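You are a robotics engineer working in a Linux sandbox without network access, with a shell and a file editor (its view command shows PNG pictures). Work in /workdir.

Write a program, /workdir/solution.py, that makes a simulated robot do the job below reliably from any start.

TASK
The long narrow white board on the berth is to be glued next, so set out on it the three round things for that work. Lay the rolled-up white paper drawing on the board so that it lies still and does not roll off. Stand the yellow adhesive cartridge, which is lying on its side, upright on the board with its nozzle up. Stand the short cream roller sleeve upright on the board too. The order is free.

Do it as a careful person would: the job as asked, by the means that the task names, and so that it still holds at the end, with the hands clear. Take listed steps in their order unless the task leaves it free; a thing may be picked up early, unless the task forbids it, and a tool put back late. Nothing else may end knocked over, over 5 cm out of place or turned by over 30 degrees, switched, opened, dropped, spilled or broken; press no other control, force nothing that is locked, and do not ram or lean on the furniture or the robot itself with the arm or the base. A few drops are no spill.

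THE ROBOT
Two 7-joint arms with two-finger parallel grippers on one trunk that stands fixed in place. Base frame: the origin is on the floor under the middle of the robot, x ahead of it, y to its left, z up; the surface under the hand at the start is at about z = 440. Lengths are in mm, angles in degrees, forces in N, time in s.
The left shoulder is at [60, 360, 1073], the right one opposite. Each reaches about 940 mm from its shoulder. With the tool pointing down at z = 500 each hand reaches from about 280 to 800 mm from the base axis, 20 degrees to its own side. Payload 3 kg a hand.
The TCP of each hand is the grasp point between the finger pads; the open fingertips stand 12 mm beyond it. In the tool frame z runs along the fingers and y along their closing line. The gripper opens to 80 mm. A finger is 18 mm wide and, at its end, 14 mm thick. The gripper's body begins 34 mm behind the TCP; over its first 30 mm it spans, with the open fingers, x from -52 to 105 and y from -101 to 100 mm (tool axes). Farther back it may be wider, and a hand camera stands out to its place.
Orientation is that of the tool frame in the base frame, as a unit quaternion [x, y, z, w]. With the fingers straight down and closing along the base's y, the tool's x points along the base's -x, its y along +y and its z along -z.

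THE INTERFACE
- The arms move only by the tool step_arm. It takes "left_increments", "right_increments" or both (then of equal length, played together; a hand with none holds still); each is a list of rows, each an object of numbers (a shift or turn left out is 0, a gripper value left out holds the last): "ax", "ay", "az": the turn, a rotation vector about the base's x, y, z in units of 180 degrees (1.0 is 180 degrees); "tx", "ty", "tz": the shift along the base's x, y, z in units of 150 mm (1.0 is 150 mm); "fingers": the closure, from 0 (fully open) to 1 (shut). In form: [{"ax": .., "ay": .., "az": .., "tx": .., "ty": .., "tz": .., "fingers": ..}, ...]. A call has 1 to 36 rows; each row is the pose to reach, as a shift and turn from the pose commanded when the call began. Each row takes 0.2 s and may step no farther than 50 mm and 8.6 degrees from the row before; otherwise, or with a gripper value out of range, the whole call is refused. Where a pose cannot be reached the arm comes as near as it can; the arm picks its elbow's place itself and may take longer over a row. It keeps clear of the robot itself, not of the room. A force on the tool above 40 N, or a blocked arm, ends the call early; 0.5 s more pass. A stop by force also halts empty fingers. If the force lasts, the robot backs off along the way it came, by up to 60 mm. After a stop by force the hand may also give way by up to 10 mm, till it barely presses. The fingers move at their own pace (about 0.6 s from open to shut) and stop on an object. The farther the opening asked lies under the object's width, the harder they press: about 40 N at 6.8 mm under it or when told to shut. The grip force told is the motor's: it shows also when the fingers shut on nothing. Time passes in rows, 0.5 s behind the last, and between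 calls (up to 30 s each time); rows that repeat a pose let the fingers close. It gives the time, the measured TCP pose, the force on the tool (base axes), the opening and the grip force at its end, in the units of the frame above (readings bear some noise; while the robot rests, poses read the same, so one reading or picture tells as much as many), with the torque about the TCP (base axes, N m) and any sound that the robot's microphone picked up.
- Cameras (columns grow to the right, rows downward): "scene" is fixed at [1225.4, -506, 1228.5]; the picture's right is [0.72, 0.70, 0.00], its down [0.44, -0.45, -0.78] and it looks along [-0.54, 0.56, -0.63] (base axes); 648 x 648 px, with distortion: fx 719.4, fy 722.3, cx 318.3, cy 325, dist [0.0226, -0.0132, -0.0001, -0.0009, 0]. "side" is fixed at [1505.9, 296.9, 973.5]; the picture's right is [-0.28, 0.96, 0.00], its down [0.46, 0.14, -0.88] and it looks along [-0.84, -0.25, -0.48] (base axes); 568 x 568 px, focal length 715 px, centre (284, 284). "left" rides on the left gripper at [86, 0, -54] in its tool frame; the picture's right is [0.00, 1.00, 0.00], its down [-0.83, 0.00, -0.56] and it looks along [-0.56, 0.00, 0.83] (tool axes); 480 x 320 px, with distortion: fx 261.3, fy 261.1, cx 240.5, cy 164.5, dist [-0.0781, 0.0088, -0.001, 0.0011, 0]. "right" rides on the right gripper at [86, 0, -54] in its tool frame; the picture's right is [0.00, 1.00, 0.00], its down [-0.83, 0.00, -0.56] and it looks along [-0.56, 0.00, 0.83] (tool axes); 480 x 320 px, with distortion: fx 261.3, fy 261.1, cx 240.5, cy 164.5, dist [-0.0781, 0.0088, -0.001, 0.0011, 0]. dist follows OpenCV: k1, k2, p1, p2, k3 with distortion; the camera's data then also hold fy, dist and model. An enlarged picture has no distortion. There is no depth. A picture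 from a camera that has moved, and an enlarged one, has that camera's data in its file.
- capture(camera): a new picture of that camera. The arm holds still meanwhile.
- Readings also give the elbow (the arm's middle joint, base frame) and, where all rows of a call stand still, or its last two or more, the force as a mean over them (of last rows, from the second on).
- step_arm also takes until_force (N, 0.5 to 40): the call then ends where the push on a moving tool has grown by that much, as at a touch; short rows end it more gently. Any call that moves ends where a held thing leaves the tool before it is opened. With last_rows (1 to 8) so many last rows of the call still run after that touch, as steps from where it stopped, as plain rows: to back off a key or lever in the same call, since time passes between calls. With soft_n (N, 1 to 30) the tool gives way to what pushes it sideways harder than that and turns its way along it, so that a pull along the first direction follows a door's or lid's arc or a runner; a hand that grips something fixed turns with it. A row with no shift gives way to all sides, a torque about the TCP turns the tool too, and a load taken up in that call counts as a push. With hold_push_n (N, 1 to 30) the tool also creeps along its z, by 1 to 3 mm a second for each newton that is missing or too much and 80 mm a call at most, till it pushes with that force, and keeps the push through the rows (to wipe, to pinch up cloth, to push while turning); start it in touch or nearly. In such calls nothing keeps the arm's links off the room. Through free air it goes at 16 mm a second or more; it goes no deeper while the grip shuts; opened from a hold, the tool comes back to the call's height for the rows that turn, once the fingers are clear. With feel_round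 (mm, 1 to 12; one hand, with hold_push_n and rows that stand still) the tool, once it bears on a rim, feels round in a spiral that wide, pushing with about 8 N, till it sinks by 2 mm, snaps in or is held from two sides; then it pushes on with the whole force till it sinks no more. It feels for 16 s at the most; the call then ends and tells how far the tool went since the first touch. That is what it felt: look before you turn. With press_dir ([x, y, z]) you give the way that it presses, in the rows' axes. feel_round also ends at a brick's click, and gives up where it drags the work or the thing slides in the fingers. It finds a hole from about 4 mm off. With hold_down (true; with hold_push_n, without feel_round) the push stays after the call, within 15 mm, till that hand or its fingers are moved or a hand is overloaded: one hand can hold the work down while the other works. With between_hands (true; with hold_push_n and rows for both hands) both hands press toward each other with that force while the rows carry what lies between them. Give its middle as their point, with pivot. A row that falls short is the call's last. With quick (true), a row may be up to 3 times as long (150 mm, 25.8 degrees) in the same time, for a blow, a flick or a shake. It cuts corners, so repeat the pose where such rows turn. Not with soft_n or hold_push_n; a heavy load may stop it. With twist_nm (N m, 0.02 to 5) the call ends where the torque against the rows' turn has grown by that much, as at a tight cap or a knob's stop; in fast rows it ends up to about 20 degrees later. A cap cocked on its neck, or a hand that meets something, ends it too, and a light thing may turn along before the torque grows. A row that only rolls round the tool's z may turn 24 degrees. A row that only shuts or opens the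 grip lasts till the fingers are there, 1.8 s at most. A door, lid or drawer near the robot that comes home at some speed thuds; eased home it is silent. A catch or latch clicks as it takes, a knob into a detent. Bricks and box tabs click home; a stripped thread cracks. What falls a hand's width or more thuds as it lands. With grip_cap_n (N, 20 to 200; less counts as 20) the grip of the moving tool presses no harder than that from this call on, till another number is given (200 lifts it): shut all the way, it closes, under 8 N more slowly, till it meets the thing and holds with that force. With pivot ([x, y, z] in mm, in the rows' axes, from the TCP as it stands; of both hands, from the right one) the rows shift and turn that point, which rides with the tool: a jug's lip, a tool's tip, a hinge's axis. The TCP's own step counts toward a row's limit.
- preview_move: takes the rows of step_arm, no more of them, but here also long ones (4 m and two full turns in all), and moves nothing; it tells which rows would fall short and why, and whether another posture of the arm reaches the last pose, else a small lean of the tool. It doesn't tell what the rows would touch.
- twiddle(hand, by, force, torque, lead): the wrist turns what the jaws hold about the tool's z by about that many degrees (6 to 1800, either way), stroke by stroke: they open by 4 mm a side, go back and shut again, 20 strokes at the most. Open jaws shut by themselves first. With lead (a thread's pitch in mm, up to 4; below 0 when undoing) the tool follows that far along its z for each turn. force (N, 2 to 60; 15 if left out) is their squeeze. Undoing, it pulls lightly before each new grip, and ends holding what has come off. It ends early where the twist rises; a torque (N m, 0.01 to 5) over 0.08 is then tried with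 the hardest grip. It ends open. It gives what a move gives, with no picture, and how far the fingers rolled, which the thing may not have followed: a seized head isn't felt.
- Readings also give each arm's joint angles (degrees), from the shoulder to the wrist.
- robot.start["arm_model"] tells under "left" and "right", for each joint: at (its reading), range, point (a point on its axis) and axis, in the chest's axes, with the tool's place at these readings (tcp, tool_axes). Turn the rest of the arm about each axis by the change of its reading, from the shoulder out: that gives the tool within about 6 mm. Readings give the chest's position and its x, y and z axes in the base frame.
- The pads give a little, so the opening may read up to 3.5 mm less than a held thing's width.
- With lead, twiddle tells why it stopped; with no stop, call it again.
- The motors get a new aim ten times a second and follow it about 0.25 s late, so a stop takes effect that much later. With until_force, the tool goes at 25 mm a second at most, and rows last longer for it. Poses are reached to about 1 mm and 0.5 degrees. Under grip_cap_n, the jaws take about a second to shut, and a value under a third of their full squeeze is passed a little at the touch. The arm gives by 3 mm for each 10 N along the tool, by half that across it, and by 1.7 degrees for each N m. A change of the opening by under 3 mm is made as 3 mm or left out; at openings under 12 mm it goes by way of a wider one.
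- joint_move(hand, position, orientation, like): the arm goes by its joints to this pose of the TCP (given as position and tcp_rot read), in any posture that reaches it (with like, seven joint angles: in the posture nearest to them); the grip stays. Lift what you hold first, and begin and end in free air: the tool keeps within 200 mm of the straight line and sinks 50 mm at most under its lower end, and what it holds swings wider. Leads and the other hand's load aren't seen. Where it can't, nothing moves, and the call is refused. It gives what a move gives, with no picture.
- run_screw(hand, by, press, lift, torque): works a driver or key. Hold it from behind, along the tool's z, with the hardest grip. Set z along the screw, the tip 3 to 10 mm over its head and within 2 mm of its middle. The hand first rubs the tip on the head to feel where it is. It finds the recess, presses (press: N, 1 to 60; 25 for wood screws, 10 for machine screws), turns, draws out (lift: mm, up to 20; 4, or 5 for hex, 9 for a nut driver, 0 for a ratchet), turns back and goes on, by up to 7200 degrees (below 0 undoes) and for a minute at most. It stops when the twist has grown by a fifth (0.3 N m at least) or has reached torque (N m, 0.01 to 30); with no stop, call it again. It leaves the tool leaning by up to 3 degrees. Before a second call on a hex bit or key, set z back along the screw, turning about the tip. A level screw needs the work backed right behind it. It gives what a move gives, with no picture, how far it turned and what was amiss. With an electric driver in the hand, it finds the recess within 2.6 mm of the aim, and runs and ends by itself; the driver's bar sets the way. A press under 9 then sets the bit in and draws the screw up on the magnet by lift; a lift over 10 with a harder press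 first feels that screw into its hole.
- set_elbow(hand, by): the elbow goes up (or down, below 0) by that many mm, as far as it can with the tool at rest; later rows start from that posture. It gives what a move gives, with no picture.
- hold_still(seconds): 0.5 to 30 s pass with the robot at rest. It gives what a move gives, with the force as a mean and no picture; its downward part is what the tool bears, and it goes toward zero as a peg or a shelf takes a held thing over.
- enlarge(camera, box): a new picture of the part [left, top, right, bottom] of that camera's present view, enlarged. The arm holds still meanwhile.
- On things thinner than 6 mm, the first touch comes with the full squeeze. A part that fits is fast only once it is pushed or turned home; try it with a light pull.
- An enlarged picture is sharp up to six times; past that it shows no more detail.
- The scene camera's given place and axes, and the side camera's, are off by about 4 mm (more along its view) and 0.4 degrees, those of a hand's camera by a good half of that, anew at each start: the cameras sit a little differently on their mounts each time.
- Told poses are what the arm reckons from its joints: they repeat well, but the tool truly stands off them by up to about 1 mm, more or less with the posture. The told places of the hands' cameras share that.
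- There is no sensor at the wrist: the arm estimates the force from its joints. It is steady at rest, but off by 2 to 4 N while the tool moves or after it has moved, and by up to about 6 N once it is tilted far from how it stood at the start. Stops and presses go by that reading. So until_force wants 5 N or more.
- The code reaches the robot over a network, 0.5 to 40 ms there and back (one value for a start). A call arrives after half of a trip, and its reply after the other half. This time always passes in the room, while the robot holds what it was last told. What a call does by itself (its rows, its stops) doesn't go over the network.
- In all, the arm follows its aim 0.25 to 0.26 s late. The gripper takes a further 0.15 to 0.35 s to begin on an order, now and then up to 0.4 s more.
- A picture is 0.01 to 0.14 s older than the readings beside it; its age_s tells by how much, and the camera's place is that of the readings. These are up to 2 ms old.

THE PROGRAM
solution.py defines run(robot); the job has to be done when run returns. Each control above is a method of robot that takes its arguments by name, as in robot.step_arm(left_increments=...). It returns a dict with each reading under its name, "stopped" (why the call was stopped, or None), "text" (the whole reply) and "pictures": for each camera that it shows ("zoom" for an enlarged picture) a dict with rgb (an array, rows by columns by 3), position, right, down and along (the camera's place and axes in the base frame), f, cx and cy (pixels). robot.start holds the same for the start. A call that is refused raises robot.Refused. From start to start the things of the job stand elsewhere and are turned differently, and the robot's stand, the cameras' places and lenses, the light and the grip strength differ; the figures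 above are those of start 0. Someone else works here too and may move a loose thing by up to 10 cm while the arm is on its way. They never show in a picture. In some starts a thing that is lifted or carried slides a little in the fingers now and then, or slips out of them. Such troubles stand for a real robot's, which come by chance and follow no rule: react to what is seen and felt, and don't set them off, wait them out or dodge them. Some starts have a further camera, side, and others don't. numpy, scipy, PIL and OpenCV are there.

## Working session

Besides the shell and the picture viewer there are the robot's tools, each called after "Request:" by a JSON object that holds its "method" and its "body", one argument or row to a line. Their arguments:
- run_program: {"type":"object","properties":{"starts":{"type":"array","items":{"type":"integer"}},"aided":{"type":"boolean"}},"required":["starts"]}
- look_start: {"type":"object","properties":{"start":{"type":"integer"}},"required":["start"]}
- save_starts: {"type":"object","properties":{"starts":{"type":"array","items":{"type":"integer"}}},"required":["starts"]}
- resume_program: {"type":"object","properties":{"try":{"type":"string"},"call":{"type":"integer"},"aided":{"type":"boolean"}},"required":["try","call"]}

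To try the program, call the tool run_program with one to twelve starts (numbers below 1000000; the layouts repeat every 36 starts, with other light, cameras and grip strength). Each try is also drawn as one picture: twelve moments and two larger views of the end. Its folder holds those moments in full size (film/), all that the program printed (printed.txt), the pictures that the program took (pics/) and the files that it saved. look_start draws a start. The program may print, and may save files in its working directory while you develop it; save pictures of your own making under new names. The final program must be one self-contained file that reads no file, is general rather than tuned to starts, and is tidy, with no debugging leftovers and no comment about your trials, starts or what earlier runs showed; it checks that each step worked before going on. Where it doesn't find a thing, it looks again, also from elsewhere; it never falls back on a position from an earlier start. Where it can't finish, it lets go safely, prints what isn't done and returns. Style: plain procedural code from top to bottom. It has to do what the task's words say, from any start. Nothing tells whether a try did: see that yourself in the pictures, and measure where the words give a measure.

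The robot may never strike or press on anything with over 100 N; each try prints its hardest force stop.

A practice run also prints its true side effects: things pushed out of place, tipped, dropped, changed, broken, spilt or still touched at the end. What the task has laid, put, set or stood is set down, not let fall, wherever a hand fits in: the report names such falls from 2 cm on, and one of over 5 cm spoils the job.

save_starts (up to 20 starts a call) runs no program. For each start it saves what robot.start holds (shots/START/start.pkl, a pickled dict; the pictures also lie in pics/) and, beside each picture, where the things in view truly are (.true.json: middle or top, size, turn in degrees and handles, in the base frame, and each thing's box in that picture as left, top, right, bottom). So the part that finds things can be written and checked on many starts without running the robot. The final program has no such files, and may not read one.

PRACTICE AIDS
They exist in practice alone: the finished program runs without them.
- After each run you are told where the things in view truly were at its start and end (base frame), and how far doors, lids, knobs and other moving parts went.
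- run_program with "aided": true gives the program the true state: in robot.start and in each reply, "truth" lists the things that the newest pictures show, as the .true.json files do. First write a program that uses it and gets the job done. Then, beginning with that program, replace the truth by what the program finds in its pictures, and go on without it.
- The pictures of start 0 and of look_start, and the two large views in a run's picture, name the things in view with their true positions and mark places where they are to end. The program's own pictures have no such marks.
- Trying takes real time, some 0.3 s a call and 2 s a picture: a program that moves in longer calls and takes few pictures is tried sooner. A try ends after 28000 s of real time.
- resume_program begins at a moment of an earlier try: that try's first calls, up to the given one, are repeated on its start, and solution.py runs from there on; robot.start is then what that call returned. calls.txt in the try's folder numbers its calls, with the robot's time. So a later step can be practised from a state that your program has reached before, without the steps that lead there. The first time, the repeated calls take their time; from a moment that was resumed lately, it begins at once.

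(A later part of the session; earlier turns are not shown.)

View /workdir/out/a.png

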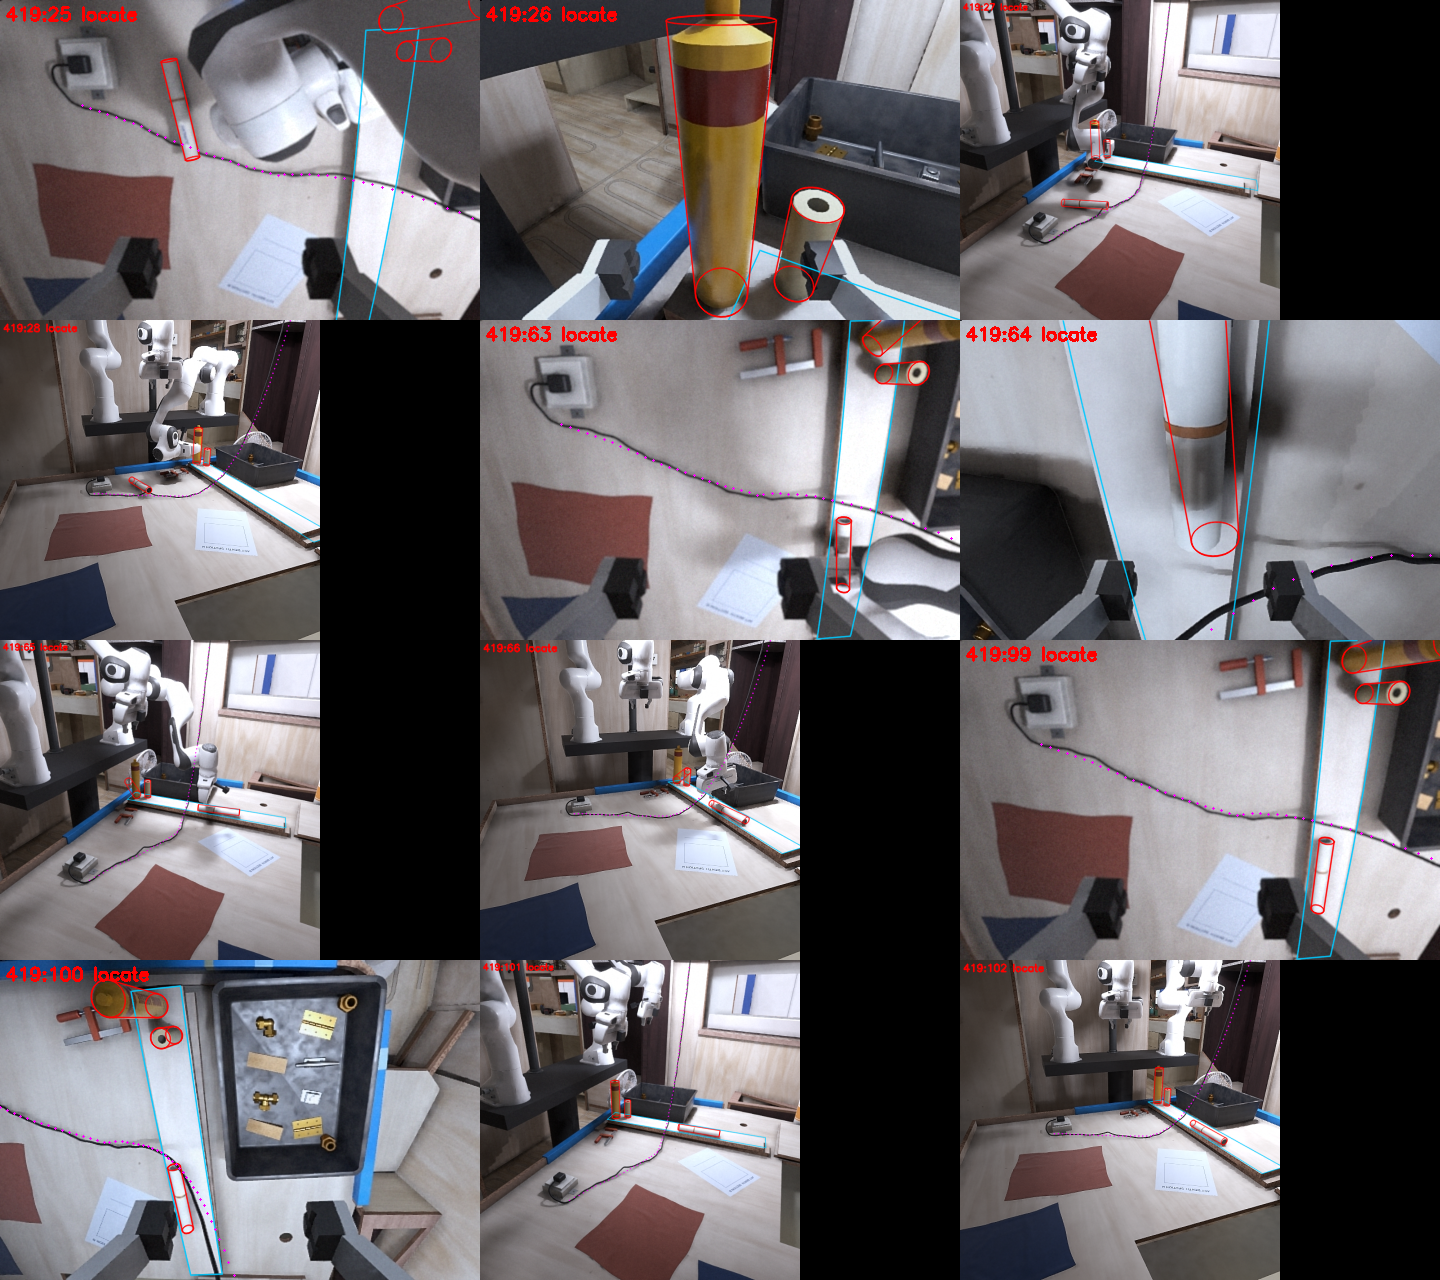

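```bash
cd /workdir && cp -r src out/src_040b && wc -l src/* && cat src/e_act.py
```

```text
  164 src/a_base.py
  395 src/b_see.py
  189 src/c_room.py
  294 src/d_plan.py
  528 src/e_act.py
 1570 total
# ---------------------------------------------------------------- moving

LOOKOUT = dict(left=np.array([380.0, 300.0, 830.0]), right=np.array([420.0, -120.0, 820.0]))
REST = dict(left=np.array([370.0, 330.0, 1000.0]), right=np.array([420.0, -140.0, 950.0]))


def send(job, hand, places, frames, opening=None, **options):
    """One call of step_arm through these poses; True if nothing stopped it."""
    place, frame = pose_of(job, hand)
    steps = np.hstack([(places - place) / 150, turn_between(frame, frames) / np.pi])
    fingers = {} if opening is None else {'fingers': float(1 - opening / 80)}
    rows = [dict(zip(('tx', 'ty', 'tz', 'ax', 'ay', 'az'), map(float, step)), **fingers) for step in steps]
    try:
        job['reading'] = job['robot'].step_arm(**{hand + '_increments': rows}, **options)
    except job['robot'].Refused:
        return False
    return not job['reading']['stopped']


def follow(job, hand, places, frames, pace=30.0, **options):
    """Go from the present pose through these ones in rows of a given length; True on arrival."""
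    place, frame = pose_of(job, hand)
    places, frames = np.vstack([place, places]), np.concatenate([frame[None], frames])
    turns = turn_between(frames[:-1], frames[1:])
    efforts = np.maximum(np.linalg.norm(np.diff(places, axis=0), axis=1) / pace,
                         np.degrees(np.linalg.norm(turns, axis=1)) / min(pace / 4, 7.0)) + 1e-6
    marks = np.r_[0, np.cumsum(efforts)]
    times = np.linspace(0, marks[-1], int(marks[-1]) + 2)[1:]
    leg = np.clip(np.searchsorted(marks, times) - 1, 0, len(turns) - 1)
    share = ((times - marks[leg]) / efforts[leg])[:, None]
    places, frames = places[leg] + share * (places[leg + 1] - places[leg]), turn(share * turns[leg]) @ frames[leg]
    for part in np.array_split(np.arange(len(times)), len(times) // 25 + 1):
        if not send(job, hand, places[part], frames[part], **options):
            return False
        place, frame = pose_of(job, hand)
        if (np.linalg.norm(place - places[part[-1]]) > 8
                or np.linalg.norm(turn_between(frame, frames[part[-1]])) > np.radians(3)):
            return False
    return True


def move(job, hand, place, frame, pace=20.0, **options):
    return follow(job, hand, place[None], frame[None], pace, **options)


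def shift(job, hand, by, pace=20.0, **options):
    place, frame = pose_of(job, hand)
    return move(job, hand, place + by, frame, pace, **options)


def set_fingers(job, hand, opening, **options):
    place, frame = pose_of(job, hand)
    send(job, hand, np.tile(place, (3, 1)), np.tile(frame, (3, 1, 1)), opening, **options)


def wait(job, seconds):
    job['reading'] = job['robot'].hold_still(seconds=seconds)


def travel(job, goals, **options):
    """Go by the best route to the hover of one of these goals; gives that goal, or None."""
    best = None
    for goal in goals:
        if best is None or goal['cost'] + 0.9 < best[0]:
            places, frames, cost = plan_route(job, goal)
            if cost < 8 and (best is None or goal['cost'] + cost < best[0]):
                best = goal['cost'] + cost, goal, places, frames
    if best is None:
        return None
    _, goal, places, frames = best
    return goal if follow(job, goal['hand'], places[1:], frames[1:], 22.0 if job['held'] else 32.0, **options) else None


def park(job, hand):
    """Take a hand to its rest. The upper arm is about upright there, so its twist can be undone on the spot."""
    goal = dict(hand=hand, place=REST[hand], frame=tool_frame(0, 12), hover=0.0, cost=0.0)
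    if np.linalg.norm(pose_of(job, hand)[0] - REST[hand]) > 20 and travel(job, [goal]):
        reading = job['reading']
        first, second, twist, *others = reading[hand + '_joint angles']
        if abs(twist) > 10:
            with contextlib.suppress(job['robot'].Refused):
                job['reading'] = job['robot'].joint_move(hand=hand, position=reading[hand + '_position'],
                                                         orientation=reading[hand + '_tcp_rot'],
                                                         like=[first + twist, second, 0.0, *others])


# ---------------------------------------------------------------- looking

def take_views(job, *hands, fixed=True):
    """New pictures from these hands' cameras and from the fixed ones."""
    cameras = [camera for camera in job['robot'].start['pictures'] if camera not in HANDS and fixed]
    return [make_view(job, camera, job['robot'].capture(camera=camera)['pictures'][camera])
            for camera in [*hands, *cameras]]


def look_at(job, point):
    """Aim a hand's camera at a point, from over the known part of the berth; gives the new views."""
    anchors = [pose['centre'] for pose in job['things'].values()] + [board_end(job), job['board']['centre']]
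    frames = np.array([tool_frame(yaw, lean) for yaw in range(-90, 91, 30) for lean in range(-15, 46, 15)])
    goals = []
    for hand in HANDS:
        spots = [np.r_[(LOOKOUT[hand] + share * (anchor - LOOKOUT[hand]))[:2], height]
                 for anchor in anchors for share in (0.0, 0.4, 0.8) for height in (760, 820)]
        places, turned = np.repeat(spots, len(frames), axis=0), np.tile(frames, (len(spots), 1, 1))
        sight = point - places - turned @ [86, 0, -54]
        cost = (8 * (1 - dot(unit(sight), turned @ unit(np.array([-0.42, 0, 0.9]))))
                + (np.linalg.norm(sight, axis=1) / 500) ** 2
                + 0.1 * np.linalg.norm(turn_between(tool_frame(0, 10), turned), axis=1))
        near = np.argsort(cost)[:200]
        cost = cost[near] + pose_cost(job, hand, places[near], turned[near], [0.0])
        best = near[np.argmin(cost)]
        goals.append(dict(hand=hand, place=places[best], frame=turned[best], hover=0.0, cost=cost.min()))
    goal = min(goals, key=lambda goal: goal['cost'])
    park(job, HANDS[goal['hand'] == 'right'])
    travel(job, [goal])
    return take_views(job, goal['hand'], fixed=False)


def board_end(job):
    """A point of the board close to its end at the robot."""
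    return job['board']['centre'] - 0.45 * BOARD_LENGTH * job['board']['axis']


def locate(job, name, views):
    """Bring what is known of a thing up to date with new views; gives its pose if they show it.

    It is likeliest where it was. If it should show there but doesn't, it is marked as lost.
    """
    known, found = job['things'].get(name), search(job, views, name)
    if known:
        found.append(refine(job, views, name, known['standing'], known['row']))

    def merit(pose):
        if not known:
            return pose['match']
        stayed = not known['lost'] and not has_moved(known, pose, 20)
        return pose['match'] + 0.1 * stayed - 0.1 * ramp(np.linalg.norm(pose['centre'] - known['centre']), 150, 300)

    best = max(found, key=merit, default=None)
    if best is None or merit(best) < SURE:
        if known and match(views, name, known['centre'][None], known['axis'][None], prior=0.8)[0] < 0.5:
            job['things'][name] = dict(known, lost=True)
        return None
    row = best['row']
    if name == 'sleeve' and known and not best['standing']:      # its ends look alike; the top fell outward
        if dot(best['axis'], best['centre'] - known['centre'] if known['standing'] else known['axis']) < 0:
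            row = end_for_end(row)
    job['things'][name] = refine(job, views, name, best['standing'], row, 3.0)
    return job['things'][name]


def locate_board(job, views):
    """Find the board, or find it anew if it fits these views clearly better elsewhere; True if so."""
    known, least = job.get('board'), 0.45
    if known:
        least = max(least, match(views, 'board', known['centre'][None], known['axis'][None])[0] + 0.08)
    found = [pose for pose in search(job, views, 'board') if pose['match'] > least]
    if found:
        job['board'] = max(found, key=lambda pose: pose['match'])
    return bool(found)


def is_known(job, name):
    return name in job['things'] and not job['things'][name]['lost']


def has_moved(before, after, limit):
    slant = np.linalg.norm(np.cross(before['axis'], after['axis']))
    return max(np.linalg.norm(after['centre'] - before['centre']), slant * SHAPES[after['name']]['half']) > limit


def take_stock(job, views):
    """Fit the board and the things afresh to these views; False if they show no board."""
    earlier = job.pop('board', None)
    if not locate_board(job, views):
        job['board'] = earlier
        return False
    job['things'] = {}
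    for name in SHAPES:
        locate(job, name, views)
    return True


def survey(job):
    """Draw the hands back, find everything roughly, and then look closer; False if there is no board."""
    views = [make_view(job, hand, job['robot'].start['pictures'][hand]) for hand in HANDS]
    for lean in (5, 30, -20):
        for hand in reversed(HANDS):
            move(job, hand, LOOKOUT[hand], tool_frame(0, lean + 15 * (hand == 'right')), 25.0)
        views += take_views(job, *HANDS)
        if take_stock(job, views):
            break
    else:
        return False
    map_room(job, views[2:])
    views = [view for view in views[2:] if view['camera'] in HANDS] + look_at(job, board_end(job))
    if job['things']:
        views += look_at(job, np.mean([pose['centre'] for pose in job['things'].values()], axis=0))
    fixed = take_views(job)
    take_stock(job, views + fixed)
    for view in fixed:
        job['camera shifts'][view['camera']] = camera_shift(job, view)
        view['position'] += job['camera shifts'][view['camera']]
    take_stock(job, views + fixed)
    map_room(job, views + fixed)
    return True


def look_for(job, name):
    """Look for a thing round the place where it was last, further and further off, until it shows."""
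    board, views = job['board'], take_views(job, *HANDS)
    near = job['things'][name]['centre'] if name in job['things'] else (board_end(job) + board['centre']) / 2
    across = np.cross(UP, board['axis'])
    for along, side in ((0, 0), (0, -1), (0, 1), (-1, -0.5), (1, -0.5), (-1, -1.5), (1, -1.5), (1, 1)):
        if locate(job, name, views):
            return True
        views += look_at(job, np.r_[(near + 220 * (along * board['axis'] + side * across))[:2], BERTH_Z])
    return locate(job, name, views) is not None


def is_set_out(job, name):
    pose, shape = job['things'].get(name), SHAPES[name]
    if not is_known(job, name) or pose['standing'] != shape['stands']:
        return False
    ends = pose['centre'] + np.outer([-1, 1], pose['axis']) * shape['half'] * (not shape['stands'])
    along, across = on_board(job['board'], ends)
    return bool(np.abs(along).max() < BOARD_LENGTH / 2 - shape['radius'] * shape['stands']
                and np.abs(across).max() < BOARD_WIDTH / 2 - 0.7 * shape['radius'])


def fit_hold(job, hand):
    """Look how the heavy cartridge lies between the pads, where it can have swung and slid.

    The light things need no look: they right themselves when they are set down.
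    """
    if job['held']['name'] != 'cartridge':
        return
    hold, (place, frame), (view,) = job['held'], pose_of(job, hand), take_views(job, hand, fixed=False)

    def holds(rows):
        """A row holds a swing, a slide along and one across; a shift and a lean toward one pad only serve the fit."""
        swung = turn(rows[:, :1] * [0, 1, 0])
        axes = swung @ hold['axis']
        return swung @ hold['centre'] + rows[:, 1:2] * axes + rows[:, 2:3] * np.cross([0, 1, 0], axes), axes

    def agreement(rows, reach):
        centres, axes = holds(rows)
        centres, axes = centres + rows[:, 3:4] * [0, 1, 0], unit(axes + rows[:, 4:] * [0, 1, 0])
        return held_match(view, place + centres @ frame.T, axes @ frame.T, reach)

    fits = []
    for swing in (0.0, 0.25, -0.25):
        row = np.array([swing, 0, 0, 0, 0])
        for reach, spread in ((5.0, [0.2, 12, 4, 1.5, 0.05]), (2.5, [0.06, 4, 3, 1.5, 0.03]),
                              (1.0, [0.03, 2, 1.5, 0.7, 0.012])):
            row, value = minimise(lambda rows: np.abs(rows) @ [0.2, 0.002, 0.006, 0.004, 0.3] - agreement(rows, reach),
                                  row, spread)
        fits.append((row, value))
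    row, value = min(fits, key=lambda fit: fit[1])
    if value < -0.35:
        centres, axes = holds(row[None])
        job['held'] = dict(name=hold['name'], centre=centres[0], axis=axes[0])


# ---------------------------------------------------------------- picking up and setting down

def still_holds(job, hand):
    least, most = HELD_WIDTH[job['held']['name']]
    if job['reading'][hand + '_grip_force'] < 3:
        wait(job, 0.8)
    return least < opening_of(job, hand) < most and job['reading'][hand + '_grip_force'] >= 3


def held_pose(job, hand):
    place, frame = pose_of(job, hand)
    return place + frame @ job['held']['centre'], frame @ job['held']['axis']


def let_go(job, hand, lost):
    """Note where the thing is left, open by a little so that it settles, open further and draw the hand back."""
    name, (centre, axis) = job['held']['name'], held_pose(job, hand)
    row = np.r_[centre[:2], np.arctan2(axis[1], axis[0]), 0.0]
    job['things'][name] = dict(resting_pose(job, name, SHAPES[name]['stands'] and axis[2] > 0.9, row), lost=lost)
    job['held'] = None
    if not lost:
        set_fingers(job, hand, 2 * SHAPES[name]['radius'] + 5)
    set_fingers(job, hand, max(open_for(name), min(opening_of(job, hand) + 6, 80)))
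    shift(job, hand, -RETREAT * pose_of(job, hand)[1][:, 2], 12.0)


def close_in(job, goals):
    """Bring the open hand up to a thing, looking at it twice on the way; gives the goal as corrected, or None."""
    hand, name = goals[0]['hand'], goals[0]['hold']['name']
    park(job, HANDS[hand == 'right'])
    goal = travel(job, [goal for goal in goals if goal['hand'] == hand], opening=open_for(name))
    if goal is None:
        job['failed grasps'].append((goals[0]['place'], goals[0]['frame']))
        return None
    hold, place, frame = goal['hold'], goal['place'], goal['frame']
    for back, limit in ((130, 22), (60, 12)):
        expected = job['things'][name]
        if back < 130:
            move(job, hand, place - back * frame[:, 2], frame, 12.0)
        pose = locate(job, name, take_views(job, hand, fixed=False)) or job['things'][name]
        if pose['lost'] or pose['standing'] != expected['standing'] or has_moved(expected, pose, limit):
            job['failed grasps'] += [(place, frame)] * pose['lost']
            shift(job, hand, (back - 130) * frame[:, 2])
            return None
        hold = dict(hold, axis=hold['axis'] * np.sign(dot(pose['axis'], frame @ hold['axis'])))
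        place, frame = aligned(hold, pose['centre'], pose['axis'], frame)
    return dict(goal, hold=hold, place=place, frame=frame)


def pick_up(job, grasps):
    """Take a thing by one of these grasps; gives the hand that holds it, or None."""
    grasp = close_in(job, grasps)
    if grasp is None:
        return None
    hand, place, frame, name = grasp['hand'], grasp['place'], grasp['frame'], grasp['hold']['name']
    if not follow(job, hand, place - np.outer([50, 0], frame[:, 2]), np.array([frame, frame]), 5.0, until_force=7):
        move(job, hand, place, frame, 5.0, until_force=5)
    if np.linalg.norm(pose_of(job, hand)[0] - place) < 6:
        set_fingers(job, hand, 0.0, grip_cap_n=SQUEEZE[name])
        job['held'] = grasp['hold']
        if still_holds(job, hand):
            del job['things'][name]
            return hand
        job['held'] = None
        set_fingers(job, hand, max(open_for(name), min(opening_of(job, hand) + 6, 80)))
    job['failed grasps'].append((place, frame))
    move(job, hand, place - 110 * frame[:, 2], frame, 12.0)
    return None


def nudge(job, name):
    """Roll a lying thing out of a tight place: stroke over its top till the fingertips drop behind it, then push."""
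    pose, radius = job['things'][name], SHAPES[name]['radius']
    across = unit(np.cross(UP, pose['axis']))
    beside = pose['centre'] + np.outer([-1, 1], across)[:, None] * np.array([[30], [60], [90]])
    room = np.minimum.reduce([grid_gap(job['clutter grid'], beside), ground_gap(job['board'], beside + 12 * UP)]
                             + [thing_gap(other, beside) for other in job['things'].values() if other is not pose])
    way = across * np.sign(room[1].sum() - room[0].sum() + 1e-6)
    lean = turn(np.radians(20) * np.cross(UP, way))
    place, goals = pose['centre'] + lean @ ((radius + 12) * UP - 6 * way), []
    for hand in HANDS:
        for frame in lean @ axis_frames(-UP, np.array([pose['axis'], -pose['axis']])):
            shifts = [-130 * frame[:, 2], 70 * way - radius * UP, -radius * UP]
            goals.append(dict(hand=hand, place=place, frame=frame, hover=shifts[0],
                              cost=pose_cost(job, hand, place[None], frame[None], shifts, name)[0],
                              hold=dict(name=name, centre=(pose['centre'] - place) @ frame, axis=pose['axis'] @ frame)))
    goals = sorted((goal for goal in goals if goal['cost'] < 8), key=lambda goal: goal['cost'])
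    goal = goals and close_in(job, goals)
    if not goal:
        return
    hand, place, frame = goal['hand'], goal['place'], goal['frame']
    for _ in range(4):
        move(job, hand, place + 10 * UP, frame, 5.0, until_force=7)
        move(job, hand, place - radius * UP, frame, 2.5, until_force=5)
        behind = pose_of(job, hand)[0][2] < place[2] - 8
        if behind:
            shift(job, hand, 70 * way, 3.0, until_force=20)
        else:
            shift(job, hand, 2.5 * frame[:, 2], 2.5)
            shift(job, hand, 14 * (way + lean @ way), 3.0)
        shift(job, hand, (60 if behind else 14) * UP, 8.0)
        if behind:
            break
    shift(job, hand, -RETREAT * frame[:, 2])


def shed_cord(job, hand, caught, way):
    """Strip a caught cord off the roll: point that end down at the plug and draw the roll away till the cord is taut.

    The way is low and veers outward, so that the cord drops about where it lay. False if it can't be gone to its end.
    """
    (place, frame), (centre, axis) = pose_of(job, hand), held_pose(job, hand)
    axis = axis * np.sign(dot(caught - place, axis) + 1e-6)
    beyond, toward = SHAPES['roll']['half'] - dot(caught - centre, axis), unit(axis * [1, 1, 0])
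    yaw = np.arctan2(np.cross(way, toward)[2], -dot(way, toward))
    shares, drawn = np.minimum(np.arange(1, 15)[:, None] / 8, 1), np.maximum(np.arange(-7, 7)[:, None] / 6, 0)
    ways = []
    for miss, tilt, veer, climb in itertools.product(np.minimum([0.15, 0.5, 0.9], abs(yaw)), (0.5, 0.75),
                                                     (0.0, 0.15, 0.3), (0.1, 0.3, 0.6, 0.9)):
        tipping = np.minimum(2 * shares, 1) * (tilt + np.arcsin(axis[2])) * np.cross(UP, toward)
        turns = turn(shares * (yaw - np.sign(yaw) * miss) * UP) @ turn(tipping)
        drawing = np.cos(climb) * unit(way + veer * job['board']['axis']) + np.sin(climb) * UP
        path = caught + np.minimum(3 * shares, 1) * (beyond * np.sin(tilt) + 20) * UP + drawn * (beyond + 190) * drawing
        places, frames = path + turns @ (place - caught), turns @ frame
        balls, radii = thing_balls('roll', path + turns @ (centre - caught), turns @ axis)
        cost = (pose_cost(job, hand, places, frames, [0.0], 'roll') + crowding(job, hand, balls, radii)
                + 3 * lack((ground_gap(job['board'], balls) - radii).min(axis=1), 20) * (drawn[:, 0] > 0))
        ways.append((cost.mean() + 0.5 * cost[3:].max() + miss + 0.3 * tilt + climb - veer, places, frames))
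    costs, places, frames = (np.array(part) for part in zip(*ways))
    costs += track(job['arms'][hand], joints_of(job, hand), places, frames)[1]
    best, job['cord moved'] = np.argmin(costs), True
    if costs[best] < np.inf and follow(job, hand, places[best], frames[best], 14.0):
        wait(job, 1.0)
        return True
    if still_holds(job, hand):
        job['failed grasps'].append((place, frame))
        move(job, hand, place, frame, 5.0, until_force=7)
    return False


def push_cord_back(job):
    """Push the freed cord out to the bend that it had before, with the shut fingertips just over the berth."""
    lying, sweep = job['cord'][job['cord'][:, 2] < BERTH_Z + 6], 170 * job['board']['axis']
    place = np.r_[(lying[np.argmax(lying @ sweep)] - sweep)[:2], BERTH_Z + 14.5]
    frames = np.array([tool_frame(yaw, 0) for yaw in range(-90, 91, 45)])
    roomy = {**job, 'cord grid': job['cord grid'] + 25}                         # here the cord is meant to be touched
    goals = [dict(hand=hand, place=place, frame=frame, hover=50 * UP, cost=cost) for hand in HANDS
             for frame, cost in zip(frames, pose_cost(roomy, hand, np.tile(place, (5, 1)), frames, [sweep / 2, 0.0]))]
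    goal = travel(job, sorted((goal for goal in goals if goal['cost'] < 8), key=lambda goal: goal['cost']), opening=0.0)
    if goal:
        hand = goal['hand']
        if move(job, hand, place, goal['frame'], 3.0, until_force=5):
            shift(job, hand, sweep, 5.0, until_force=12)
        shift(job, hand, 60 * UP - 0.3 * sweep, 8.0, opening=80.0)
        park(job, hand)


def touch_down(job, hand, place, frame):
    """Lower the held thing until it bears, at about the given pose; True if it does."""
    for _ in range(9):
        before = pose_of(job, hand)[0][2]
        if move(job, hand, place - 14 * UP, frame, 2.5, until_force=5) or not still_holds(job, hand):
            return False
        height = pose_of(job, hand)[0][2]
        if height < place[2] + 2 or before - height < 1.5:
            break
    return True


def put_down(job, hand):
    """Carry the held thing to the board and lower it there by touch; True once it rests as it should."""
    goal, doubt = None, HOLD_DOUBT[job['held']['name']]
    for _ in range(7):
        if not still_holds(job, hand):
            return False
        fit_hold(job, hand)
        if goal:
            place, frame = aligned(job['held'], goal['centre'], goal['axis'], goal['frame'])
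            change = max(np.linalg.norm(place - goal['place']), 90 * np.linalg.norm(turn_between(frame, goal['frame'])))
        if not goal or change > 18 or locate_board(job, take_views(job)):
            goals = choose_placings(job, hand)
            if not goals:
                return False
            goal = travel(job, goals)
            continue
        way_in, frames = place + np.outer([LIFT, doubt + 2], UP), np.array([frame, frame])
        if follow(job, hand, way_in, frames, 8.0) and touch_down(job, hand, place, frame):
            fit_hold(job, hand)
            centre, axis = held_pose(job, hand)
            if dot(axis, goal['axis']) > np.cos(np.radians(5)) and centre[2] < goal['centre'][2] + doubt:
                return True
        if still_holds(job, hand):
            follow(job, hand, way_in[::-1], frames, 8.0)
    return False


def set_out(job, name, attempt):
    """One attempt at a thing; afterwards the hand is empty and the things have been looked at."""
    for hand in HANDS:
        if abs(joints_of(job, hand)[4]) > np.radians(35):                    # a twisted forearm unwinds at its rest
            park(job, hand)
    pose, grasps = job['things'][name], choose_grasps(job, name)
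    if name == 'sleeve' and not pose['standing'] and not grasps:             # it stands as well on its other end
        job['things'][name] = resting_pose(job, name, False, end_for_end(pose['row']))
        grasps = choose_grasps(job, name)
    if not pose['standing'] and (not grasps or grasps[0]['hemmed_in'] and attempt % 3):
        nudge(job, name)
        return check_things(job)
    hand = grasps and pick_up(job, grasps)
    if not hand:
        return check_things(job)
    crossing = name == 'roll' and job['caught'] and attempt < 6 and cord_crossing(job, *held_pose(job, hand))
    if not crossing:
        shift(job, hand, LIFT * UP, 8.0)
    elif not shed_cord(job, hand, *crossing):
        let_go(job, hand, lost=True)
        park(job, hand)
        return check_things(job)
    rests = put_down(job, hand)
    if not rests and still_holds(job, hand):
        rests = not shift(job, hand, -250 * UP, 5.0, until_force=7) and still_holds(job, hand)
    let_go(job, hand, lost=not rests)
    return check_things(job)


def check_things(job):
    """Let things come to rest, then see where the board and each of them is."""
    wait(job, 1.5)
    views = take_views(job, *HANDS)
    locate_board(job, views)
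    for name in SHAPES:
        locate(job, name, views)


def run(robot):
    job = {'robot': robot, 'reading': robot.start, 'arms': {hand: read_arm(robot.start, hand) for hand in HANDS},
           'held': None, 'things': {}, 'prospects': {}, 'failed grasps': [], 'camera shifts': {}}
    if not survey(job):
        print('Not done: the board was not found, so nothing is set out.')
        return
    for name in job['things']:
        weigh_up(job, name)
    order = sorted(SHAPES, key=lambda name: name == 'roll' and job['caught'])       # a freed cord sweeps the berth
    attempts, checked = dict.fromkeys(SHAPES, 0), False
    while True:
        waiting = [name for name in order if not is_set_out(job, name) and attempts[name] < 12]
        if waiting:
            name, checked = min(waiting, key=lambda name: attempts[name] // 4), False
            attempts[name] += 1
            if not (is_known(job, name) or look_for(job, name)):
                attempts[name] += 4
            elif not is_set_out(job, name):
                set_out(job, name, attempts[name])
        elif checked:
            break
        else:
            for hand in HANDS:
                park(job, hand)
            if job.pop('cord moved', False):
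                push_cord_back(job)
            check_things(job)
            checked = True
    missing = [name for name in SHAPES if not is_set_out(job, name)]
    print('Not done: ' + ', '.join(missing) + ' not set out on the board.' if missing else 'All three are set out.')
```

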